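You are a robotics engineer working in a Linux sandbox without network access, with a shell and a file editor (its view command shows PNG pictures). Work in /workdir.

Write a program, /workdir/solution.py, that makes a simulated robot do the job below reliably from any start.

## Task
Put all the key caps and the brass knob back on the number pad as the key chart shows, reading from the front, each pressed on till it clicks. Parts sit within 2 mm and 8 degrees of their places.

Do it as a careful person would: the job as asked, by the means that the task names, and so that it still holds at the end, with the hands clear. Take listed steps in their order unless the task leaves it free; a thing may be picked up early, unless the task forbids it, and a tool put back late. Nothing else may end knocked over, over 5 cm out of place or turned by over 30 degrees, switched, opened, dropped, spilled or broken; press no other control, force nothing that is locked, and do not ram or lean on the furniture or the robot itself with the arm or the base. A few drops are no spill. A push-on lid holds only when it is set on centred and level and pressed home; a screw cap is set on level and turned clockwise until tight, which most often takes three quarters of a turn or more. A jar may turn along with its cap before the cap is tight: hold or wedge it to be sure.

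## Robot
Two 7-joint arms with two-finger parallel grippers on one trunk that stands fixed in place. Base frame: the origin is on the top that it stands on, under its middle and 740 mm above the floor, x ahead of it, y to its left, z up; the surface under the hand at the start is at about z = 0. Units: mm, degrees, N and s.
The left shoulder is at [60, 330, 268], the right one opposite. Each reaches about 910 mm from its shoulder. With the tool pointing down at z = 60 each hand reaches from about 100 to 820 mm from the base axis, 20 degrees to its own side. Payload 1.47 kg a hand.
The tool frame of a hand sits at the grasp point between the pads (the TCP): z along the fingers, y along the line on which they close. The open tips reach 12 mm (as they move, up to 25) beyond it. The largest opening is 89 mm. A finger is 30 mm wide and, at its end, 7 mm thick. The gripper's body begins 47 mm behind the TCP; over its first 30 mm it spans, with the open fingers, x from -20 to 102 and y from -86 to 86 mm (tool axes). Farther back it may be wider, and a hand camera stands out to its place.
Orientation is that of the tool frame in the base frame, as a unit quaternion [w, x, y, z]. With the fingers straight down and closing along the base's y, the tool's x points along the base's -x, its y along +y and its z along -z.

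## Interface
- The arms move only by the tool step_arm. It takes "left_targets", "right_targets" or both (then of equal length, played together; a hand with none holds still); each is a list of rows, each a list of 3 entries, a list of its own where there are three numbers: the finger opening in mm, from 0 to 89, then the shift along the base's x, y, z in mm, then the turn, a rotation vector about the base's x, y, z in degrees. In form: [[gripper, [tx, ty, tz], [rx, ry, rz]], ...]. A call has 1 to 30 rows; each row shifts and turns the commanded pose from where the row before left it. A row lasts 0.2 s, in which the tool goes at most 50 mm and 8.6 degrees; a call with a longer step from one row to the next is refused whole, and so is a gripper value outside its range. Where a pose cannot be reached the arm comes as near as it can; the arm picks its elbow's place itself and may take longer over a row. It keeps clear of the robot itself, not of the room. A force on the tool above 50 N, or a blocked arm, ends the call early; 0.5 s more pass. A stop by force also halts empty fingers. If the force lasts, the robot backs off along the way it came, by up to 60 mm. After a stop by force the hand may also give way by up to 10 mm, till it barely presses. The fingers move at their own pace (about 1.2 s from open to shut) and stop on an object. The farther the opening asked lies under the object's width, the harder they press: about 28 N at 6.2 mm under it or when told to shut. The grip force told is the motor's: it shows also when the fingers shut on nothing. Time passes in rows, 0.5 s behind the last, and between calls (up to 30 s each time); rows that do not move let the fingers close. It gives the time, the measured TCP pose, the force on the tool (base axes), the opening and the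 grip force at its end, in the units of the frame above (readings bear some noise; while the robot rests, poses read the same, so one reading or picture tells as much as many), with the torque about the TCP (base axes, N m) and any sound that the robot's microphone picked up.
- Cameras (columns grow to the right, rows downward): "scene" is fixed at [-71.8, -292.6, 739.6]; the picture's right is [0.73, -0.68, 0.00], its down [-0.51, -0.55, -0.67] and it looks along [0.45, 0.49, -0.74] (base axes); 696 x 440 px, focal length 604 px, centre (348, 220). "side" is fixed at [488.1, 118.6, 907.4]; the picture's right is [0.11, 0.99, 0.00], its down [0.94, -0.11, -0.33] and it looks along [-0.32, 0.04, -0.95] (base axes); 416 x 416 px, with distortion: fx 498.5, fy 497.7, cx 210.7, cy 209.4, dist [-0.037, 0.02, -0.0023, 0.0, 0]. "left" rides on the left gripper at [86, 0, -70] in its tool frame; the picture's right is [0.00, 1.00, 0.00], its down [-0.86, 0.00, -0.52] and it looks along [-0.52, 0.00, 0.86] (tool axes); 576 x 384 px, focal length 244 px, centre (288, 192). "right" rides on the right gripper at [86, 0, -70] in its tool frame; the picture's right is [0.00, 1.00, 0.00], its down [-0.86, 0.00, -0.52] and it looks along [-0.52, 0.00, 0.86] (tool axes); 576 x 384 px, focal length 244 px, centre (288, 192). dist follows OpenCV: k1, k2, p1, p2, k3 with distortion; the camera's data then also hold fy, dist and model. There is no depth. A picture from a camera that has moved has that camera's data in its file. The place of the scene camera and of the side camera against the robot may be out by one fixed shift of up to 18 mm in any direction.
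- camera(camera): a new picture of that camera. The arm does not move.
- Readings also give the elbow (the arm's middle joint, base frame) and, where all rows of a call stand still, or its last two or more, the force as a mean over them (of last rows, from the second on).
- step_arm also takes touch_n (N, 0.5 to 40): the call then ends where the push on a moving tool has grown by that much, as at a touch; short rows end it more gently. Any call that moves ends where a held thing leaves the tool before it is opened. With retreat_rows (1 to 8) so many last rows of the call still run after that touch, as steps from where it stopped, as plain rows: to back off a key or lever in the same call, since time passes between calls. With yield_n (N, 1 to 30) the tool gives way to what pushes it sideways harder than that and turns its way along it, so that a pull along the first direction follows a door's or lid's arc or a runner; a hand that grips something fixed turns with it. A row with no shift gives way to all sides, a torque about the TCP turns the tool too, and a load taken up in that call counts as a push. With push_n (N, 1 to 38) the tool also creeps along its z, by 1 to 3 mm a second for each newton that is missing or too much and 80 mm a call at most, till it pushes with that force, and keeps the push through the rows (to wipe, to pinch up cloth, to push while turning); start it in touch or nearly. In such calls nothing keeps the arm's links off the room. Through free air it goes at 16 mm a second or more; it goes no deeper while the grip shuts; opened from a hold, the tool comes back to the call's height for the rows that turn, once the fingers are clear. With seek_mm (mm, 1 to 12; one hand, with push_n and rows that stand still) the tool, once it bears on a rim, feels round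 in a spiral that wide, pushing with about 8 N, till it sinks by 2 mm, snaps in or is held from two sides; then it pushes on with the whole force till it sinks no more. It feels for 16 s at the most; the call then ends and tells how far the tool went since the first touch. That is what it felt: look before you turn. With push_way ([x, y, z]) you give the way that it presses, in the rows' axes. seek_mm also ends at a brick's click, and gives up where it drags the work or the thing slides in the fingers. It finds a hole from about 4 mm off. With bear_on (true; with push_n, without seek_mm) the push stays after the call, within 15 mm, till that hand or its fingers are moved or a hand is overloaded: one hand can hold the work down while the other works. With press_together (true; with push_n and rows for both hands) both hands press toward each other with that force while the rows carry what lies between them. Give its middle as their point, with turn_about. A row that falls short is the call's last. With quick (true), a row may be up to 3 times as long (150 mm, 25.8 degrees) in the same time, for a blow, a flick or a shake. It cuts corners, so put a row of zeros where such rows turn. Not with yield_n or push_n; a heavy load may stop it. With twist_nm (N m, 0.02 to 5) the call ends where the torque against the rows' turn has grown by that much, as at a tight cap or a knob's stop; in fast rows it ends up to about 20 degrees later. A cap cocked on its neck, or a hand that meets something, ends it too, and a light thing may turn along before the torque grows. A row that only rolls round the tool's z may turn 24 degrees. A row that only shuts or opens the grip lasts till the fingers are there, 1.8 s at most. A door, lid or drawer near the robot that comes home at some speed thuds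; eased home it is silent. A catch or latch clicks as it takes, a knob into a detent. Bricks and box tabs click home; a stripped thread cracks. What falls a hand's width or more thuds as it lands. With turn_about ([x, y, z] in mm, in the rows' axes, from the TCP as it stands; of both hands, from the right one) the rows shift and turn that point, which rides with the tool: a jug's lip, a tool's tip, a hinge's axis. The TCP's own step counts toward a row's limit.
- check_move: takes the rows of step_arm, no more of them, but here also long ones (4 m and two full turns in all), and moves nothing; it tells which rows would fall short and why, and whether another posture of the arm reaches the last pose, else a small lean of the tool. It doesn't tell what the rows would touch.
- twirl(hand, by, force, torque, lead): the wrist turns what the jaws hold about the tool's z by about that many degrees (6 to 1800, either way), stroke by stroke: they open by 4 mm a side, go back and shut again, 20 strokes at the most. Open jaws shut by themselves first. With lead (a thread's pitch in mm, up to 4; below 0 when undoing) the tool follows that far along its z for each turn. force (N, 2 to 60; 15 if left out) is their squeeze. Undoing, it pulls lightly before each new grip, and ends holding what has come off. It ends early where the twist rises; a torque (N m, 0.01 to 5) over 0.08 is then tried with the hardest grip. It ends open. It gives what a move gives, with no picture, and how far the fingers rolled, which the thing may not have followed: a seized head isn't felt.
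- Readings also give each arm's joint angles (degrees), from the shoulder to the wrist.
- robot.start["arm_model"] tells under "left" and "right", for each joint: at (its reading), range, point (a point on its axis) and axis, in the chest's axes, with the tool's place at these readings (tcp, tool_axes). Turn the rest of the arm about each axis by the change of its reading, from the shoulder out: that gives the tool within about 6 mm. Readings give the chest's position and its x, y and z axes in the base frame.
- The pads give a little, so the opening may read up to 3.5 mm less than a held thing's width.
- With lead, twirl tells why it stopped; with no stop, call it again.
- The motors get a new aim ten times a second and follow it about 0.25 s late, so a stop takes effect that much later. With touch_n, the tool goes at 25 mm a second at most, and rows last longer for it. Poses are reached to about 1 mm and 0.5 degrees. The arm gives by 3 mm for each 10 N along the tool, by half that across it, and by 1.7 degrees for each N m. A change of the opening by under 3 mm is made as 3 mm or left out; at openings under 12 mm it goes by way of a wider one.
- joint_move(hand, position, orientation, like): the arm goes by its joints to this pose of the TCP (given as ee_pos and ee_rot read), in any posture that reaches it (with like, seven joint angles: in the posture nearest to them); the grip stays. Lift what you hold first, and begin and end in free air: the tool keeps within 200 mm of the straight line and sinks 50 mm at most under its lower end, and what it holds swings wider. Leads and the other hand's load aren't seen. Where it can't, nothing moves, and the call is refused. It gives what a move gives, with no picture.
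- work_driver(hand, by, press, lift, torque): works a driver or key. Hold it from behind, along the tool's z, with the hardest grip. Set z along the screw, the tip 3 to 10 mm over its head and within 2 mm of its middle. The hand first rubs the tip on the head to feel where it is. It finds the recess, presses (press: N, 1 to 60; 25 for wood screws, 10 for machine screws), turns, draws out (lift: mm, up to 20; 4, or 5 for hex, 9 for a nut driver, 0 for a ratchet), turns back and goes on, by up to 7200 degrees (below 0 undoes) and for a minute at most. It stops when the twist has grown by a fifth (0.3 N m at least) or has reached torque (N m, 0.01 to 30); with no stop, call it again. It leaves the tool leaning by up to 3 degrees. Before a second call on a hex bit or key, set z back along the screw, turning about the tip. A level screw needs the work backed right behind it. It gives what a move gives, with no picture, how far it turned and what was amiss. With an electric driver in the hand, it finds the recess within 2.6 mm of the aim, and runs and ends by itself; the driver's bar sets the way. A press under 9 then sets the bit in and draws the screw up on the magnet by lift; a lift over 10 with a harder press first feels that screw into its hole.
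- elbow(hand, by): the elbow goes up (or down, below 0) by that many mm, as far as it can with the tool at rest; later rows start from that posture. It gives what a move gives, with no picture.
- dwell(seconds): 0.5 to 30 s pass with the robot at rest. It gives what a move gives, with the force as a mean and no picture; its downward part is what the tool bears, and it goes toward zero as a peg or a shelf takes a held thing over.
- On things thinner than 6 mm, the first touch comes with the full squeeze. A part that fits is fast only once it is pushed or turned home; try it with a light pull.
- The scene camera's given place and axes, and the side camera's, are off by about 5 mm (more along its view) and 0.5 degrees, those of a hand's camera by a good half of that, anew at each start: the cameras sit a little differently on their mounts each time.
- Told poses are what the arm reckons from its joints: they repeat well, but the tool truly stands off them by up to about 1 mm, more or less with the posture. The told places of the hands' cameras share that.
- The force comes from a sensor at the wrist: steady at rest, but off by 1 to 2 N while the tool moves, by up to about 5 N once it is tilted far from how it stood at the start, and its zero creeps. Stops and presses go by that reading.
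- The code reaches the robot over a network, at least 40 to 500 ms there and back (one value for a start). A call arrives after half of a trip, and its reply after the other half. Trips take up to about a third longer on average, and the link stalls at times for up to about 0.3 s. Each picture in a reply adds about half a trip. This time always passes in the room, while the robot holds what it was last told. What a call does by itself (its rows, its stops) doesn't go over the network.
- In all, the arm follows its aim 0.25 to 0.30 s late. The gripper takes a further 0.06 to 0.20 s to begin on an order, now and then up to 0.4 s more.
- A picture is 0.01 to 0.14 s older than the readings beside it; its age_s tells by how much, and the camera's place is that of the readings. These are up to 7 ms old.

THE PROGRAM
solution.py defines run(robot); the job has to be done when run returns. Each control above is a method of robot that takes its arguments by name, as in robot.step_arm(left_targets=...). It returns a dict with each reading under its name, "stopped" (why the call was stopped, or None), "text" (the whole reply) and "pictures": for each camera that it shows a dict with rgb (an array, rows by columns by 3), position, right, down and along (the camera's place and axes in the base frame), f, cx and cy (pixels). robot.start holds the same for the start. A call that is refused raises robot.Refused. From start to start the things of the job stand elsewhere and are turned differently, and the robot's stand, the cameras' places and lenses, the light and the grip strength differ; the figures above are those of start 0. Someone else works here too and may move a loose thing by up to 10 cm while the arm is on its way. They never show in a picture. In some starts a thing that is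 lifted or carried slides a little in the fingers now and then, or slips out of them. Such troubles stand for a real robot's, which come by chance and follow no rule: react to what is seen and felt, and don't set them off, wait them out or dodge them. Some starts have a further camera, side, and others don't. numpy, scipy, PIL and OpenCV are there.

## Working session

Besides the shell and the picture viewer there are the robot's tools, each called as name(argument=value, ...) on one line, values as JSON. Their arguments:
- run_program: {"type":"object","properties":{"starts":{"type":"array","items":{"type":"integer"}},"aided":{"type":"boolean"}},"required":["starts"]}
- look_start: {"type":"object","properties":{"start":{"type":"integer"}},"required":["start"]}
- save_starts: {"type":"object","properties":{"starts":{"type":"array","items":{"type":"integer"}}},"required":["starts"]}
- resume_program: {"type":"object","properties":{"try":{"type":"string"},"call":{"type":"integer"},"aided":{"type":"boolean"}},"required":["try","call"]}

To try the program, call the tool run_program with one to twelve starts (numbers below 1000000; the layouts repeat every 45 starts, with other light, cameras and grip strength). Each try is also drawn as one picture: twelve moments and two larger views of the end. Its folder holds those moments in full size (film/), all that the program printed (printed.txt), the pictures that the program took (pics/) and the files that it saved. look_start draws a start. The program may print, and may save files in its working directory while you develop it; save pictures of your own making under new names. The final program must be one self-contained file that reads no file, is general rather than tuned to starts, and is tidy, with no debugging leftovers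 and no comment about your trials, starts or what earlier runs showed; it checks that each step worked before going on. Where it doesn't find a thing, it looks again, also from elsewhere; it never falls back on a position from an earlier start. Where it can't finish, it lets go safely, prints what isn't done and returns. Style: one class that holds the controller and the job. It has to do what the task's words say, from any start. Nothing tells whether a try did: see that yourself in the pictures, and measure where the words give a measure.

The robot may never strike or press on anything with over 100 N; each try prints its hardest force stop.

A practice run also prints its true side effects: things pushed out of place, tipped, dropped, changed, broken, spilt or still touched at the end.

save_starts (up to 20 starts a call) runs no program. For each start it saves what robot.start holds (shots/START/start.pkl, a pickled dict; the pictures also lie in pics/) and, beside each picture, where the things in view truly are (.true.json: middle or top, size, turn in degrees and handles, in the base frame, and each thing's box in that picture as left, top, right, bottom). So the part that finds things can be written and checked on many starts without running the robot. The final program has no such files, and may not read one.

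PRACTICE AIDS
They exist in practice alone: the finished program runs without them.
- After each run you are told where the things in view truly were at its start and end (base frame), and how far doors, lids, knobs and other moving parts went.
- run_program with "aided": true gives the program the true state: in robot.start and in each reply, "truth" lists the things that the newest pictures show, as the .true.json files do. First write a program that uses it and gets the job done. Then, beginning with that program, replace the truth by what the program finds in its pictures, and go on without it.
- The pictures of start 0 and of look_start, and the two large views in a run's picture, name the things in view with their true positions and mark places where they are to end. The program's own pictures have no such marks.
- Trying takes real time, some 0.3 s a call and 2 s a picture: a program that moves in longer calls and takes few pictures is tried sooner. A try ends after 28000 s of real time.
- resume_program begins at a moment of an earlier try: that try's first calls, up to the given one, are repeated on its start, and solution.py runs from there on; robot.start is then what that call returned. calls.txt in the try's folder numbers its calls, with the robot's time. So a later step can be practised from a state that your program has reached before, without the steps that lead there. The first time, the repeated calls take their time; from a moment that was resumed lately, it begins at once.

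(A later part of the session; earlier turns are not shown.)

```bash
cd /workdir && ls dev runs && sed -n 1,420p dev/job.py | cut -c1-220
```

```text
dev:
__pycache__
a.png
b.png
ba.py
body.py
body2.py
brief.py
desk.py
driver.py
ed.py
edgefit.py
exp_miss.py
geo.py
hand.py
harness.py
job.py
job_v1.py
kin.py
legends.pkl
lib.py
m0.png
m1.png
mont.py
pack.py
plan.py
plan2.py
room.py
show.py
stems.py
t_det.py
t_hand.py
t_knob.py
t_room.py
t_seat.py
t_shaft.py
tmpl.py
tmpl2.py
truth.py

runs:
002_start1
005_start0
006_start1
007_start0
008_start0
009_start0
010_start13
010_start3
010_start30
011_start11
011_start20
011_start22
011_start35
011_start4
012_start30
013_start30
014_start30
015_start30
016_start30
017_start30
018_start30
019_start30
020_start30
021_start30
022_start30
023_start3
023_start30
024_start3
025_start14
025_start2
025_start20
025_start35
025_start5
025_start7
"""Puts the key caps and the brass knob back on the number pad, with the left arm and its camera."""
import base64
import zlib
from collections import namedtuple

import cv2
import numpy as np
from scipy.optimize import least_squares
from scipy.spatial.transform import Rotation

# The key chart: row from the back and column from the left of each key's switch.
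CHART = {
    "lock": (0, 0), "divide": (0, 1), "times": (0, 2), "minus": (0, 3),
    "seven": (1, 0), "eight": (1, 1), "nine": (1, 2), "plus": (1.5, 3),
    "four": (2, 0), "five": (2, 1), "six": (2, 2),
    "one": (3, 0), "two": (3, 1), "three": (3, 2), "enter": (3.5, 3),
    "zero": (4, 0.5), "dot": (4, 2),
}
PITCH = 19.05
# Places on the pad: x to its back, y to its left.
SEATS = {name: np.array([2 - row, 1.5 - column]) * PITCH for name, (row, column) in CHART.items()}
SHAFT = np.array([65.1, -28.6])
# Where a held part is tried on its stem, one after the other: mm along the tool's x and y.
FEELERS = [(0, 0), (1.3, 0), (-1.3, 0), (0, 1.3), (0, -1.3), (2.4, 0), (-2.4, 0)]
KNOB = "knob"
DARK_CAPS = ("lock", "divide", "times", "minus", "plus")
# A part's top face: mm along its legend and across it. A cap's foot is larger by SKIRT.
TOPS = {name: (14.8, 14.8) for name in CHART}
TOPS.update({"zero": (33.8, 14.8), "plus": (14.8, 33.8), "enter": (14.8, 33.8), KNOB: (19.4, 19.4)})
SKIRT = 3.2
# Least likeness to its pattern at which a part counts as seen, where it is not that of the digits.
LIKENESS = {"enter": 0.62, "lock": 0.82, KNOB: 0.85}

# The caps' legends in the chart's order, one below the other, 14 mm square (plus: 32 mm high):
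# 2.5 pixels a millimetre, ink from 0 to 7, packed with zlib.
LEGENDS = """
eNrtXImW3CgMtA7w///x6gB8IdQvnc0kM+2X9CRjNcYYSqWS8Lb9zAMZ7RNCCyh7kbO848KkVhaTihuKFRBsgKBNI1OzKaXIaTGBWmGjnTeqRb8nf6m1
UrDor3FTE1STnYFrQdLm3UTPq0nprey0oZyGWqD1Rc24megpNUe5yDCxHtTaWxkmfDWRO9cu70xFTukAaJ+OCxX5pGrfrIULHRcqbTwBxqd+yF//Af3U
9zyAnvPs9issj/un2yTEgt4Y6yRClulEbJPruFA1Ey6I+oeoiDXwuSE0E5CnszHJ9zd54HyxaH2xtuSMzTQqha4zHPunNOKtFOLzkoDKSAQks9X7Iv9l
+e/5Sto8g3RQ78juS8YF+Hqp2Y/vMzUwuyMYgBCDVt33sm6H9z1pRRqpWSNiwkkjNe1JrVkjRa7zbk8ErPaCSxN6pZFas0bkduDtRva8kewBygrMHqCi
B/4kd06CcfcDHwP7OK7DqC5XXXP7NDd9f1wwO74HQGE2Y3TeJTa07zUzqYtW3Ccor1CqwLO1wraE3AR5hpkgMFnVKfrHDDOB/QGX/qhpNiLK0ZpFYYyI
pLdS4nUN3YQgGnvuXZHrwPQqo7/6j0lnDDgqS5cLi/H0posOC6A+RhAo2nmGydo2+jOSbs3u2iZ8M1nxuZcmQ2oizIa+CRuA6Uhecex2lBshazhW+0ed
4JhyxuNoTdL2OX5qrJu4xkZdLscTPp4mNTd5tIKnQzuCP4un/ORJ9wuMbOue83Q8CPTfxche6Ad35mHHdP5fhmbuIXVo1EGoy4+cqAswYKRrHXdo+JmR
O4kts8gkjQpdW8oCx6Sv+EIjWcincXDJe5LcjgbT6Zik0Vp+naY0JiF53pUXxi01QWb+HxeYhSHrWMRNVBwjdMlVDjDnAofuBhoDo/Bd3IgklhBEUsF3
CGnI4n1UXNP14VZC1S9am6l3OExgkxaBxOS4UjfBYUJqcr4B6iak3m60In0Z6uDQS3sUZv+WP18cXaZgajFSFLX0Sae0YI+VD5W1WHXzeDFx9wzhUjlW
iCo1EGFPYqKCEyfLFtsqWgl2GmMJ8y7TwPJAMUP3hQWbwF5qFHwa4OoSiPFBb5ou/Q5vaAEzNNjewqRmrRxoSRFYgU4CnfU6OtEDUIenTGCh/IEE/iYD
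MC41DyJ8b4HhlonVhiayrBdLyU0UmojCvjaTaybg2hfDIM1CxCbSD1XiF62ADopaZYKQNpSqSn9N7J0AGRCvJJo27WzBxpPOJiaXhUyvC8kedtnDBdtJ
VMimXljTUI/0YrTURisxeqhiNNgFR/zGmoFY8DdtyuAwzgmQj24hjpmOyWTiRXhFhvw5c0qGYiY6pkpMZ7GxZQgfoydrxOOXBSd237gvMxgGZLWucMyX
7C/jGGgcfs67wQQ2jLUYLbHpS48FZRlwNDJmJrL0Nby/JBzVy6Nmg40pqbmcv5qQnzeC5BfCGx3Elh7VKyiBMgp3hbMGO5Y4FfqlvaC50oDOwVzSDJ71
wSo3/MbZ68/xOT7HBYs4oy8K7plJmrM3k+03mNR3TJpiZerLXLyClugqHpXMxCvcbxLwUzJSk/0kIovJQ45uKQu7kB/4lLZu8SDE6ko+dLX+jgfw0mSo
8PZ8AYSPH/ocn+NzDInxcdwLVxx0T1mFBzZDvefvnirNVyRb8ovAM0/+9ALzgodzwFYTCV1zJEmVHtVlBOuXoSSCtcrjZQRLFruuTNCFzEXOphU4A8fj
Qi7pQZxNgdLOcKzddg8ddtdSMSbiqxCBsyCLbsSC5kJEPabw7L6BeupZL5SEzLmEsHEypVz6yEyI+ffIZBAofmdKCxNJrqchLETW4t2nUt9M0MJ75Fnl
vJuAFmeR65TBhVwG0CA9NGnhPAatWFrEP3EqiCp1VxHTYne9468tM1DC1o5YybfDJDKMFv0+AJyjCVlVc1L4j+YUp5nE12b+KybY5bgQPKpWjpdYpbea
NZcGo/yRV75ZWBJ1SoGbbSaUMK1zVv1y7TAfxNzkEGDvs3dkWMP88ugkLDJiOmaa44xvyDTtdXaupfgUL2E1w125e8PJXxBssk68NhTGVJkse68YxUK2
5US1vWePDNx0j47013bqwMxLKKUCz7fMTTZf0k1AnKCUqZOGcoh9d9DTRG/K08XSnQnugiWB2w4axLxI90+gWUbHkJJUykYlSaWYNL5OpZj2Dsv1OgT8
BRzuv54ouBAYaN4mpn3F+E0NK4VpVJ6HOzTIq38tV77H+RiGLnxAxHRx4AuuTUKUOsYlNDlGNy7ZGc8o7K4/aV2LC2TG4gxxtcHCRm2vZVm+YmWJ8M7a
gDUhU5y8ZRQeVZLQGIulS0izKncCQ5YuNhSy6hPPpdxNFC4chRxI7jdmOxa99l9zMpoyuZt43nkDg9PNylJCEDo2EcDCUfw12lUeV1JJSrPalFpwHPaQ
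ZNGKRhG4rAETvqEprFV1nU8QTgvwvqVJXmG3/6kLLU26wq7OAiCUGErf7DEFKqhDv9mD24LzPoLya6X/iHd3dscX4S43E3jU5o4NwT3hi1MTo2RG13Qr
6cOk6PYu8JI/wzl49sVL5dzEKdnDpGtlbgLT7oKHlltEyaBVMjdYREKkJBb/eryTkeW13IFeLlVj1oa1K4iRD277ixQ0Q2ffvx0Xzip3hHWQNXD7t5TF
QrqsgbOQ0CyWtCK3MAaTWdT1ajYLzCyyLagpzDnHXOm/tqNklOyXAMdOevR0wsCl/n/e7bUWnYakyERJUKUYYO+LACs3Pl5vcHyvVySDlbxosYzulRes
OEp8ncBZobExMy809lpgOJBJXIi5ci180WpAr6a5VSSTgxgZm1JExROYGZAyugrnAa7u3NdW+nOAvhvDf1iQayRxGnf/MfwCrw5K+FhdFXX2Ir29rlDK
N4aGDl9Qah8lbbT286+hVKoBp5X5kFAYsvK61cr2bbGYhboWX655AeevEDCAz3XGqMBxxBFRpfYJpDgq5h7vQohVP8dcH7tYIxsY9aZGlk3vdShiFKhz
/Zkzd2LkkquVx9EokzjpVi43QUsEKEBdY0swAXmzwrxucg/52O7D6ozVRGuF4WrSBDFpRdUKAyK6t9LkVlLWJTCM2xa8HwZwy7YAA+FnI+H/g8mJb8Rj
Xk65rr43yNMwrXy09FcBHZOzI4XW/MjputsblNjk0YZY2or6Sv3ZXmCkL00qAGNV1opuoi8rIvOvco4qwFja/X1K+gthUlzMRB3pgF8nNtbKpq1Ue4mO
/mbUKZWqvMSa1XMkJ/StONRf3dMCHsTj9UfH9qRP6c7n+E74oKHl2u1xXRIyJwLCKOpi76HFiyaehCyoJ+MXhf1Dp+aIkR2C+MqkLfNQkDtO/BMmL9zR
MajhuMAQ++OcCrVntNjBa8TRnzTH8ady+LreN1GTDFPXyd7So/PvvvImJuM+7h2iHBKCb1jFLutPWnH6hxQL9AidAkKU5cDRii1umHe3mQAEG8mOCyHl
1OzjE/9pEug7s5L4tezZ1nKy19ksg0Y23XudkamL+pjD3+QBLP2kzT6GO3COuKZK2WlHxGxRm6iugpOTX5q20hCE0PfnxyZeSja/UDPR119SYEJNC/MH
PW9F1TNT7brq/3RqLbwBz0Dge87gcfwHR3pDHQ==
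"""

# Every other row first: there the fingers have room, and these caps then guide those between them.
ORDER = sorted(CHART, key=lambda name: (CHART[name][0] % 1, CHART[name][0] % 2)) + [KNOB]

# Heights above the desk and of the parts, in mm.
MAT_TOP = 4.0
CAP_HEIGHT, KNOB_HEIGHT, KNOB_CHAMFER = 12.0, 15.0, 2.0
CAP_TOP, KNOB_TOP = 16.0, 19.0
STEM_MIDDLE, STEM_TOP = 26.5, 29.3
RESTING_TOP, SEATED_TOP = 38.1, 37.0
TRAVEL_Z = 105.0
TRAVEL_FLOOR = 52.0

# Outline of the arm, stretched upward, from the shoulder: link, radius, centre line.
ARM_OUTLINE = [
    (0, 52, [(0, 0, -250), (0, 0, 0)]),
    (1, 56, [(0, 0, 0), (0, -65, 0), (0, -62, 130), (0, 0, 150)]),
    (2, 58, [(0, 0, 190), (52, -22, 293), (52, 20, 293)]),
    (3, 58, [(52, 55, 293), (-25, 50, 400), (-25, 0, 410), (-25, 0, 470)]),
    (4, 45, [(-25, 0, 470), (-25, 48, 560), (-25, 48, 636)]),
    (5, 43, [(-25, 40, 636), (-25, -28, 636), (-25, 0, 636), (-101, 0, 690)]),
    (5, 42, [(-101, 0, 630), (-101, 0, 730)]),
]
# Outline of the hand in the tool frame: radius, centre; mirrored in y.
HAND_OUTLINE = [
    (19, (88, 0, -76)), (12, (60, 0, -97)), (22, (-40, 5, -94)), (36, (0, 22, -70)),
    (38, (0, 14, -120)), (16, (0, 52, -52)), (18, (0, 28, -15)), (16, (0, 8, 14)),
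]
DOWN = np.diag([-1.0, 1.0, -1.0])
UP = np.array([0.0, 0.0, 1.0])

# The tool's turn against the part, its offset along the fingers' width, its lean, and its yaw on the pad.
Grip = namedtuple("Grip", "turn offset lean seat_yaw")


class Setback(Exception):
    """A step did not work out."""


def turn(axis, degrees):
    return Rotation.from_euler(axis, degrees, degrees=True).as_matrix()


def facing(yaw, lean=0.0):
    """Tool orientation with the fingers down, leaning about the line on which they close."""
    return turn("z", yaw) @ DOWN @ turn("y", lean)


def heading(yaw):
    return np.array([np.cos(np.radians(yaw)), np.sin(np.radians(yaw))])


def yaw_of(rotation):
    """The yaw for which facing() closes the fingers along the same line as this orientation."""
    return np.degrees(np.arctan2(-rotation[0, 1], rotation[1, 1]))


def tip_reach(opening):
    """How far the fingertips stand beyond the TCP."""
    return 55 * np.sqrt(1 - ((opening - 18) / 110) ** 2) - 30


def wrap(degrees):
    return (degrees + 180.0) % 360.0 - 180.0


def project(view, points):
    seen = (points - view["position"]) @ view["axes"].T
    return seen[..., :2] / np.maximum(seen[..., 2:], 1.0) * view["f"] + view["centre"]


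def unproject(view, pixels, height):
    rays = np.c_[(pixels - view["centre"]) / view["f"], np.ones(len(pixels))] @ view["axes"]
    return view["position"] + rays * ((height - view["position"][2]) / np.minimum(rays[:, 2:], -1e-3))


def sample(view, image, points):
    """The image's values at a grid of points in the room; NaN outside the picture."""
    pixels = project(view, points).astype(np.float32) - 0.5
    return cv2.remap(image, pixels[..., 0], pixels[..., 1], cv2.INTER_LINEAR, borderValue=(np.nan,) * 3)


def top_view(view, image, centre, yaw, size, scale):
    """The level plane through centre as seen from above, with yaw pointing right; scale in pixels a mm."""
    across, down = ((np.arange(round(mm * scale)) - (round(mm * scale) - 1) / 2) / scale for mm in size)
    right, up = np.r_[heading(yaw), 0], np.r_[heading(yaw + 90), 0]
    return np.nan_to_num(sample(view, image, centre + across[:, None] * right - down[:, None, None] * up))


def correlate(image, pattern):
    return cv2.matchTemplate(image, pattern, cv2.TM_CCOEFF_NORMED)


def correlate_shaded(image, pattern):
    """Like correlate, but blind to shading that varies smoothly over the pattern."""
    image = np.log(image + 10)
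    image -= image.mean()
    rows, columns = np.indices(pattern.shape) / len(pattern)
    shapes = [rows ** a * columns ** b for a in range(3) for b in range(3 - a)] + [pattern]
    basis, weights = np.linalg.qr(np.reshape(shapes, (7, -1)).T)
    basis = np.float32(basis * np.sign(np.diag(weights))).T
    *shading, shared = (cv2.matchTemplate(image, shape.reshape(pattern.shape), cv2.TM_CCORR) for shape in basis)
    energy = cv2.matchTemplate(image ** 2, np.ones_like(pattern), cv2.TM_CCORR) - np.square(shading).sum(0)
    return shared / np.sqrt(np.maximum(energy, 0.1))


def summit(values, index):
    """Where a parabola through a highest value and its neighbours peaks."""
    if not 0 < index < len(values) - 1:
        return float(index)
    before, top, after = values[index - 1:index + 2]
    return index + 0.5 * (before - after) / min(before - 2 * top + after, -1e-9)


class NumberPadJob:
    def __init__(self, robot):
        self.robot = robot
        self.state = robot.start
        self.aim, self.aim_rot = self.position, self.rotation
        self.opening = self.state["left_opening"]
        self.clicks = 0
        self.mount = np.zeros(6)
        self.walls = []
        self.mats = []
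        self.pad = None
        self.tint = np.ones(3, np.float32)
        self.patterns = {}
        self.loose = {}
        self.seated = set()
        self.last_seen = {}
        self.read_legends()
        self.read_arm_model()

    # ---------------------------------------------------------------- readings

    @property
    def position(self):
        return np.array(self.state["left_ee_pos"])

    @property
    def rotation(self):
        return Rotation.from_quat(np.roll(self.state["left_ee_rot"], -1)).as_matrix()

    @property
    def joints(self):
        return np.array(self.state["left_joint angles"])

    # ---------------------------------------------------------------- arm model and planning

    def read_arm_model(self):
        model = self.state["arm_model"]["left"]
        chest, origin = np.array(self.state["chest axes"]), np.array(self.state["chest position"])
        self.limits = np.array(model["range"])
        self.pivots = model["point"] @ chest + origin
        self.axes = model["axis"] @ chest
        self.axes /= np.linalg.norm(self.axes, axis=1, keepdims=True)
        self.tcp = model["tcp"] @ chest + origin
        self.tool = Rotation.from_matrix((model["tool_axes"] @ chest).T).as_matrix()
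        stretched = self.forward(-np.array([model["at"]]))
        self.tcp, self.tool, self.pivots, self.axes = (part[0] for part in stretched[:4])
        balls = [(6, radius, *(self.tcp + self.tool @ (x, side * y, z)))
                 for radius, (x, y, z) in HAND_OUTLINE for side in (-1, 1)]
        for link, radius, line in ARM_OUTLINE:
            for a, b in zip(line, line[1:]):
                count = 2 + int(np.linalg.norm(np.subtract(a, b)) // 40)
                balls += [(link, radius, *(self.pivots[0] + point)) for point in np.linspace(a, b, count)]
        balls = np.unique(np.round(balls), axis=0)
        self.ball_link, self.ball_radius, self.ball_centre = balls[:, 0].astype(int), balls[:, 1], balls[:, 2:]

    def forward(self, postures):
        """For each posture: TCP, tool axes, and each joint's pivot, axis, link turn and link shift."""
        rot, shift = np.tile(np.eye(3), (len(postures), 1, 1)), np.zeros((len(postures), 3))
        links = []
        for pivot, axis, angle in zip(self.pivots, self.axes, np.radians(postures).T[:, :, None, None]):
            cross = np.cross(np.eye(3), axis)
            moved = rot @ pivot + shift
            rot = rot @ (np.eye(3) + np.sin(angle) * cross + (1 - np.cos(angle)) * (cross @ cross))
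            shift = moved - rot @ pivot
            links.append((moved, rot @ axis, rot, shift))
        return (rot @ self.tcp + shift, rot @ self.tool, *(np.stack(part, 1) for part in zip(*links)))

    def inverse(self, position, rotation, postures, keep_wrist):
        """Draws the postures to a tool pose; also tells which of them got there."""
        postures = np.array(postures, float)
        for _ in range(25 if keep_wrist else 12):
            tcp, tool, pivots, axes, _, _ = self.forward(postures)
            miss = np.c_[(position - tcp) / 300, Rotation.from_matrix(rotation @ tool.transpose(0, 2, 1)).as_rotvec()]
            jacobian = np.concatenate([np.cross(axes, tcp[:, None] - pivots) / 300, axes], 2)
            if keep_wrist:
                jacobian[:, 4] = 0
            normal = jacobian.transpose(0, 2, 1) @ jacobian + 1e-4 * np.eye(6)
            step = (jacobian @ np.linalg.solve(normal, miss[..., None]))[..., 0]
            postures += np.degrees(step / np.maximum(1, np.abs(step).max(1, keepdims=True) / 0.4))
        return postures, np.abs(miss).max(1) < 2e-3

    def postures_for(self, position, rotation):
        """The arm's postures for a tool pose, all round the roll of the forearm."""
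        away = position - self.pivots[0]
        bearing = -np.degrees(np.arctan2(away[1], away[0]))
        seeds = np.array([[bearing - twist, 10, twist, 140, roll, bend, 0]
                          for roll in range(-160, 161, 10) for bend in (-35, 35) for twist in (-50, 50)], float)
        offset = rotation @ self.forward(seeds)[1].transpose(0, 2, 1)
        seeds[:, 6] = np.degrees(np.arctan2(offset[:, 1, 0], offset[:, 0, 0]))
        postures, reached = self.inverse(position, rotation, seeds, keep_wrist=True)
        postures = postures[reached]
        postures = np.vstack([postures, postures * [1, -1, 1, 1, 1, 1, 1] + [180, 0, 180, 0, 0, 0, 0]])
        postures[:, ::2] = wrap(postures[:, ::2])
        return postures[np.unique(np.round(postures / 3), axis=0, return_index=True)[1]]

    def clearances(self, postures):
        """For each posture: mm to the room, mm to the robot, degrees to a joint's end, lowest height."""
        _, _, _, _, rots, shifts = self.forward(postures)
        link, radius = self.ball_link, self.ball_radius
        balls = np.einsum("nbij,bj->nbi", rots[:, link], self.ball_centre) + shifts[:, link]
        outer, inner, far = link > 1, link <= 1, link >= 5
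        room = np.min([(offset - balls @ normal - radius)[:, outer].min(1) for normal, offset in self.walls], 0)
        gaps = np.linalg.norm(balls[:, inner, None] - balls[:, None, far], axis=3) - radius[inner, None] - radius[far]
        mast = (np.linalg.norm(balls[..., :2], axis=2) - radius).min(1) - 40
        ends = np.minimum(postures - self.limits[:, 0], self.limits[:, 1] - postures).min(1)
        return room, np.minimum(gaps.min((1, 2)) - 20, mast), ends, (balls[..., 2] - radius)[:, outer].min(1)

    def strain(self, postures, slack):
        """How cramped each posture is, with so many mm more kept from the room; infinite where it is not safe."""
        room, body, ends, _ = self.clearances(postures)
        room = room - slack
        elbow = self.forward(postures)[2][:, 3, 2]
        lack = np.maximum(0, [1 - room / 40, 1 - body / 25, 1 - ends / 30, 1 - np.abs(postures[:, 1]) / 12,
                              (520 - elbow) / 200])
        return np.where((room > 6) & (body > 0) & (ends > 10), [4, 1, 2, 0.3, 0.6] @ lack ** 2, np.inf)

    def plan(self, rotation, *stops, slack=0.0, after=None):
        """The best posture at the first stop from which the tool can slide to the others, and its cost."""
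        first = postures = self.postures_for(stops[0], rotation)
        if not len(first):
            return np.inf, None
        cost = self.strain(first, slack)
        for stop in stops[1:]:
            postures, reached = self.inverse(stop, rotation, postures, keep_wrist=False)
            cost = np.where(reached, np.maximum(cost, self.strain(postures, slack)), np.inf)
        cost += np.abs(first - (self.joints if after is None else after)) @ [1, 1, 1, 1, 1.5, 1.5, 0.3] / 1000
        return cost.min(), first[cost.argmin()] if np.isfinite(cost.min()) else None

    def route(self, goal):
        """Postures that lead to the goal in straight joint moves, clear of the room and the robot."""
        start = self.joints
        ends = np.array(self.clearances(np.array([start, goal]))).min(1)
        least = np.minimum([20, 12, 8, TRAVEL_FLOOR], ends - [3, 3, 3, 1])

        def is_clear(a, b):
            way = np.linspace(a, b, 3 + int(np.abs(a - b).max() / 4))
            tilt = self.forward(way)[1][:, 2, 2].max()
            return tilt < -0.3 and (np.array(self.clearances(way)).min(1) > least).all()

        if is_clear(start, goal):
            return [goal]
        random = np.random.default_rng(0)
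        trees = [[[start]], [[goal]]]
        for spread in np.repeat([10, 20, 30, 45, 60], 12):
            vias = start + random.random((40, 1)) * (goal - start) + random.normal(0, spread, (40, 7))
            vias = vias[(np.array(self.clearances(vias)).T > [30, 20, 15, 90]).all(1)]
            for via in vias[:12]:
                ways = [next((way for way in tree[:1] + tree[:0:-1][:3] if is_clear(way[-1], via)), None) for tree in trees]
                if ways[0] and ways[1]:
                    return ways[0][1:] + [via] + ways[1][::-1]
                for tree, way in zip(trees, ways):
                    if way:
                        tree.append(way + [via])
        raise Setback("no clear way for the arm")

    # ---------------------------------------------------------------- motion

    def slide(self, position=None, rotation=None, opening=None, step=30.0, rest=0, **options):
        """Moves the tool straight. Tells whether it was stopped on the way."""
        position = self.aim if position is None else np.array(position, float)
        rotation = self.aim_rot if rotation is None else rotation
        self.opening = self.opening if opening is None else float(opening)
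        shift = position - self.aim
        swing = Rotation.from_matrix(rotation @ self.aim_rot.T).as_rotvec(degrees=True)
        count = int(np.clip(np.ceil(max(np.linalg.norm(shift) / step, np.linalg.norm(swing) / 6)), 1, 30 - rest))
        rows = [[self.opening, (shift / count).tolist(), (swing / count).tolist()]] * count
        rows += [[self.opening, [0, 0, 0], [0, 0, 0]]] * rest
        self.state = self.robot.step_arm(left_targets=rows, **options)
        self.clicks += "snap" in self.state["text"]
        if "out of reach" in self.state["text"]:
            self.aim, self.aim_rot = self.position, self.rotation
            raise Setback("a pose was out of reach")
        if not self.state["stopped"]:
            self.aim, self.aim_rot = position, rotation
        elif "as much as was asked" in self.state["text"]:
            done = (self.position - self.aim) @ shift / max(shift @ shift, 1e-6)
            self.aim = self.aim + done * shift
            self.aim_rot = Rotation.from_rotvec(np.clip(done, 0, 1) * swing, degrees=True).as_matrix() @ self.aim_rot
        else:
            self.aim, self.aim_rot = self.position, self.rotation
            raise Setback(f"the arm was stopped ({self.state['stopped']})")
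        return bool(self.state["stopped"])

    def approach(self, position, rotation=None, step=30.0):
        """Moves through what should be free air, ready to stop at a touch."""
        if self.slide(position, rotation, step=step, touch_n=5):
            raise Setback("something stands in the way")

    def feel_down(self, reach, force=1.5):
        """Lowers the tool till it bears lightly on something. Gives its height there."""
        if not self.slide(self.aim - reach * UP, step=0.6, touch_n=force):
            raise Setback("nothing was felt below the fingers")
        return self.position[2]

    def sink_to(self, height):
        """Lowers the tool till it reads near the height; the joints move in jumps of a millimetre."""
        for _ in range(4):
            miss = height - self.position[2]
            if abs(miss) < 0.62:
                break
            self.approach(self.aim + miss * UP, step=1.0)

    def swing_to(self, posture, position=None, rotation=None):
        """Moves by the joints, in shorter stages where a long one is refused."""
        if position is None:
            position, rotation = (part[0] for part in self.forward(posture[None])[:2])
        quaternion = np.roll(Rotation.from_matrix(rotation).as_quat(), 1)
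        try:
            self.state = self.robot.joint_move(hand="left", position=position.tolist(),
                                               orientation=quaternion.tolist(), like=posture.tolist())
        except self.robot.Refused as refusal:
            if np.abs(posture - self.joints).max() < 14:
                raise Setback(f"the arm refused a move ({refusal})")
            self.swing_to((posture + self.joints) / 2)
            self.swing_to(posture, position, rotation)
        self.aim, self.aim_rot = position, rotation
        if self.state["stopped"]:
            self.aim, self.aim_rot = self.position, self.rotation
            raise Setback("the arm was stopped on its way")

    def rise(self, height=TRAVEL_Z):
        if self.position[2] < height - 8:
            self.slide(np.r_[self.aim[:2], height])

    def travel(self, position, rotation, posture):
        """Goes through free air to a tool pose in the given posture."""
        if posture is None:
            raise Setback("there is no room for the arm")
        self.rise()
        for via in self.route(posture)[:-1]:
            self.swing_to(via)
        self.swing_to(posture, position, rotation)

    def park_right_arm(self):
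        here = np.array(self.state["right_ee_pos"])
        lift = np.array([0, 0, max(0.0, 340 - here[2])])
        across = np.r_[np.array([340, -340]) - here[:2], 0]
```

```bash
cd /workdir && cat dev/harness.py dev/driver.py dev/ed.py dev/brief.py dev/show.py dev/t_det.py; df -h . | tail -1
```

```text
"""dev only: logs calls and keeps pictures"""
import numpy as np,pickle,time
np.set_printoptions(suppress=True,precision=2,linewidth=200)
KEEP='aim aim_rot opening mount walls mats pad tint loose seated last_seen ahead'.split()
class Spy:
    def __init__(s,robot,verbose=False):
        s.r=robot; s.start=robot.start; s.Refused=robot.Refused; s.shots=[]; s.last=robot.start; s.job=None; s.log=open('log.txt','w'); s.tag=''; s.n=0; s.minroom=99; s.states={}
    def __getattr__(s,name):
        f=getattr(s.r,name)
        def call(**kw):
            if s.job: s.states[s.n]=pickle.dumps({k:v for k,v in s.job.__dict__.items() if k in KEEP})
            try: r=f(**kw)
            except s.Refused as e: print(s.n,'REFUSED',e,file=s.log); raise
            s.n+=1
            if name=='camera':
                j=s.job
                s.shots.append(dict(pic=r['pictures'][kw['camera']],truth=r.get('truth'),state={k:v for k,v in s.last.items() if k not in('pictures','truth','arm_model')},tag=s.tag or where(),seated=set(j.seated),mount=j.mount.copy(),pad=None if j.pad is None else j.pad.copy(),n=s.n))
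                print(s.n,'PICTURE',len(s.shots)-1,s.shots[-1]['tag'],file=s.log); return r
            if 'left_ee_pos' in r:
                s.last=r; q=np.array(r['left_joint angles'])
                extra=[x.replace('the force on the tool changed by as much as was asked','touch').split('; the commanded')[0][:160] for x in r['text'].split('\n') if not x.startswith(('left_','right_','chest','t:','left joints','right joints'))]
                cl=np.array(s.job.clearances(q[None])).ravel().astype(int) if s.job and len(s.job.walls)>1 else [99]
                s.minroom=min(s.minroom,cl[0])
                dq=int(np.abs(q-kw['like']).max()) if 'like' in kw else ''
                print(s.n,name[:5],'t',r['t'],r['left_ee_pos'],'F',r['left_wrist_force'],'op',r['left_opening'],r['left_grasp_force'],'q',q.astype(int),dq,'cl',cl,extra or '',file=s.log); s.log.flush()
                if 'leant' in r['text'] or 'blocked' in r['text']: print('!!',s.n,extra)
            return r
        return call
    def save(s):
        pickle.dump(s.shots,open('shots.pkl','wb')); pickle.dump(s.states,open('states.pkl','wb')); print('min room',s.minroom,'calls',s.n,'t',s.last['t'])

import sys
def where():
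    f=sys._getframe(2)
    while f.f_code.co_name in('snapshot','look'): f=f.f_back
    return f.f_code.co_name+' '+str(f.f_locals.get('name',''))
def resume(robot,run,call):
    import job
    class F: start=pickle.load(open(f"/workdir/shots/{int(run.split('start')[1])%45}/start.pkl",'rb'))
    try: F.start=pickle.load(open(f'/workdir/runs/{run}/start.pkl','rb'))
    except OSError: pass
    j=job.NumberPadJob(F); j.__dict__.update(pickle.loads(pickle.load(open(f'/workdir/runs/{run}/states.pkl','rb'))[call]))
    spy=Spy(robot); spy.n=call; spy.job=j; j.robot=spy; j.state=robot.start; pickle.dump(F.start,open('start.pkl','wb')); return spy,j
def quiet(spy):
    """job's indented prints go to the log only"""
    import job,builtins
    def p(*a,**k):
        builtins.print(*a,**k,file=spy.log)
        if a and not str(a[0]).startswith(' ') and 'grip' not in map(str,a[1:2]): builtins.print(f'[{spy.n}]',*a,**k)
    job.print=p
import sys,pickle
sys.path.insert(0,'/workdir/dev')
from job import *
from harness import Spy,quiet
def run(robot):
    spy=Spy(robot); j=spy.job=NumberPadJob(spy); quiet(spy); pickle.dump(robot.start,open('start.pkl','wb'))
    try:
        j.get_ready(); print('found',len(j.loose)); j.refit_all(); print('not done',[n for n in ORDER if n not in j.seated])
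        j.face(j.pad[:2]); j.look()
    finally: spy.save()
class Ed:
    def __init__(e): e.s=open('/workdir/dev/job.py').read()
    def swap(e,a,b,new):
        i=e.s.index(a); k=e.s.index(b,i+1) if b else len(e.s); e.s=e.s[:i]+new+e.s[k:]
    def rep(e,a,b):
        assert e.s.count(a)==1,(e.s.count(a),a); e.s=e.s.replace(a,b)
    def save(e): compile(e.s,'job','exec'); open('/workdir/dev/job.py','w').write(e.s)
import sys,re
out=[]
for l in open(f'/workdir/runs/{sys.argv[1]}/log.txt'):
    m=re.search(r'(\d+) (step_|joint|PICTURE|REFUSED)',l)
    if m: n=m.group(1); l=l[:m.start()]
    l=re.sub(r'\s+',' ',l.strip()).replace('[ ','[').replace(' ]',']').replace('. ',' ').replace('.]',']')
    if not l: continue
    if ' grip ' in l: out.append(f'\n#{n}')
    l=re.sub(r'(press .*) \[.*',r'\1',l); l=re.sub(r'^pad (\d+) (.*\]).*',r'pad\2',l)
    out.append(l.replace('opening ','').replace('sunk ','s').replace('depth ','d'))
print(' '.join(out))
import sys,pickle,cv2,numpy as np
run=sys.argv[1]; S=pickle.load(open(f'/workdir/runs/{run}/shots.pkl','rb'))
ks=[int(k) for k in sys.argv[2].split(',')]
x0,y0,x1,y1=[int(k) for k in sys.argv[3].split(',')] if len(sys.argv)>3 else (0,0,576,384)
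z=float(sys.argv[4]) if len(sys.argv)>4 else 1; cols=int(sys.argv[5]) if len(sys.argv)>5 else 3
T=[cv2.resize(S[k]['pic']['rgb'][y0:y1,x0:x1],None,fx=z,fy=z,interpolation=cv2.INTER_CUBIC) for k in ks]
for t,k in zip(T,ks): cv2.putText(t,f"{k} {S[k]['tag']}",(3,12),0,0.45,(255,255,0))
cols=min(cols,len(T))
while len(T)%cols: T.append(T[0]*0)
cv2.imwrite('/tmp/a.png',np.vstack([np.hstack(T[i:i+cols]) for i in range(0,len(T),cols)])[...,::-1])
import sys; sys.path.insert(0,'/workdir/dev')
from job import *
import pickle,time,re
from truth import truth
class Fake:
    def __init__(s,i): s.start=pickle.load(open(f'/workdir/shots/{i%45}/start.pkl','rb'))
def load(run):
    i=int(run.split('start')[1]); S=pickle.load(open(f'/workdir/runs/{run}/shots.pkl','rb')); j=NumberPadJob(Fake(i)); j.walls.append((np.array([0,-1.,0]),250))
    j.mount=S[-1]['mount']; j.pad=S[-1]['pad']; v=j.view_of(j.state['pictures']['left'],j.mount); j.read_room(v)
    for s in S[:9]: j.widen_mats(j.view_of(s['pic'],j.mount))
    j.read_tint(j.view_of(S[0]['pic'],j.mount)); return i,j,S
if __name__=='__main__':
  for run in sys.argv[1:]:
    i,j,S=load(run); T=truth(i%45); print(run,j.tint); good={}; bad=[]; t0=time.time(); n=0
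    for k,s in enumerate(S):
        if s['tag']!='survey': continue
        v=j.view_of(s['pic'],j.mount); spot=unproject(v,np.array([[288,125.]]),16)[0,:2]; n+=1
        for name,(sc,p,yaw) in j.parts_in(v,spot,240).items():
            t=T.get('brass knob' if name=='knob' else name+' key cap')
            ok=(np.linalg.norm(p[:2]-t['centre'][:2])<4 and(name=='knob' or abs(wrap(yaw-t['yaw']))<12)) if t else min(np.linalg.norm(p[:2]-t['centre'][:2]) for t in T.values())>15 and min(abs(cv2.pointPolygonTest(m,tuple(p[:2]),True)) if cv2.pointPolygonTest(m,tuple(p[:2]),False)<0 else 0 for m in j.mats)==0
            if ok: good.setdefault(name,[]).append('%d'%(sc*100)+('/%+d'%round(wrap(yaw-t['yaw'])) if t and name!='knob' else ''))
            else: bad.append((k,name,round(float(sc),2),p[:2].astype(int).tolist()))
    print(' ',{n:' '.join(good.get(n,[])) for n in TOPS}); print('  bad',[b for b in bad if b[2]>.6],round((time.time()-t0)/n,1),'s')
/dev/vda        252G  4.2G   77G   6% /
```

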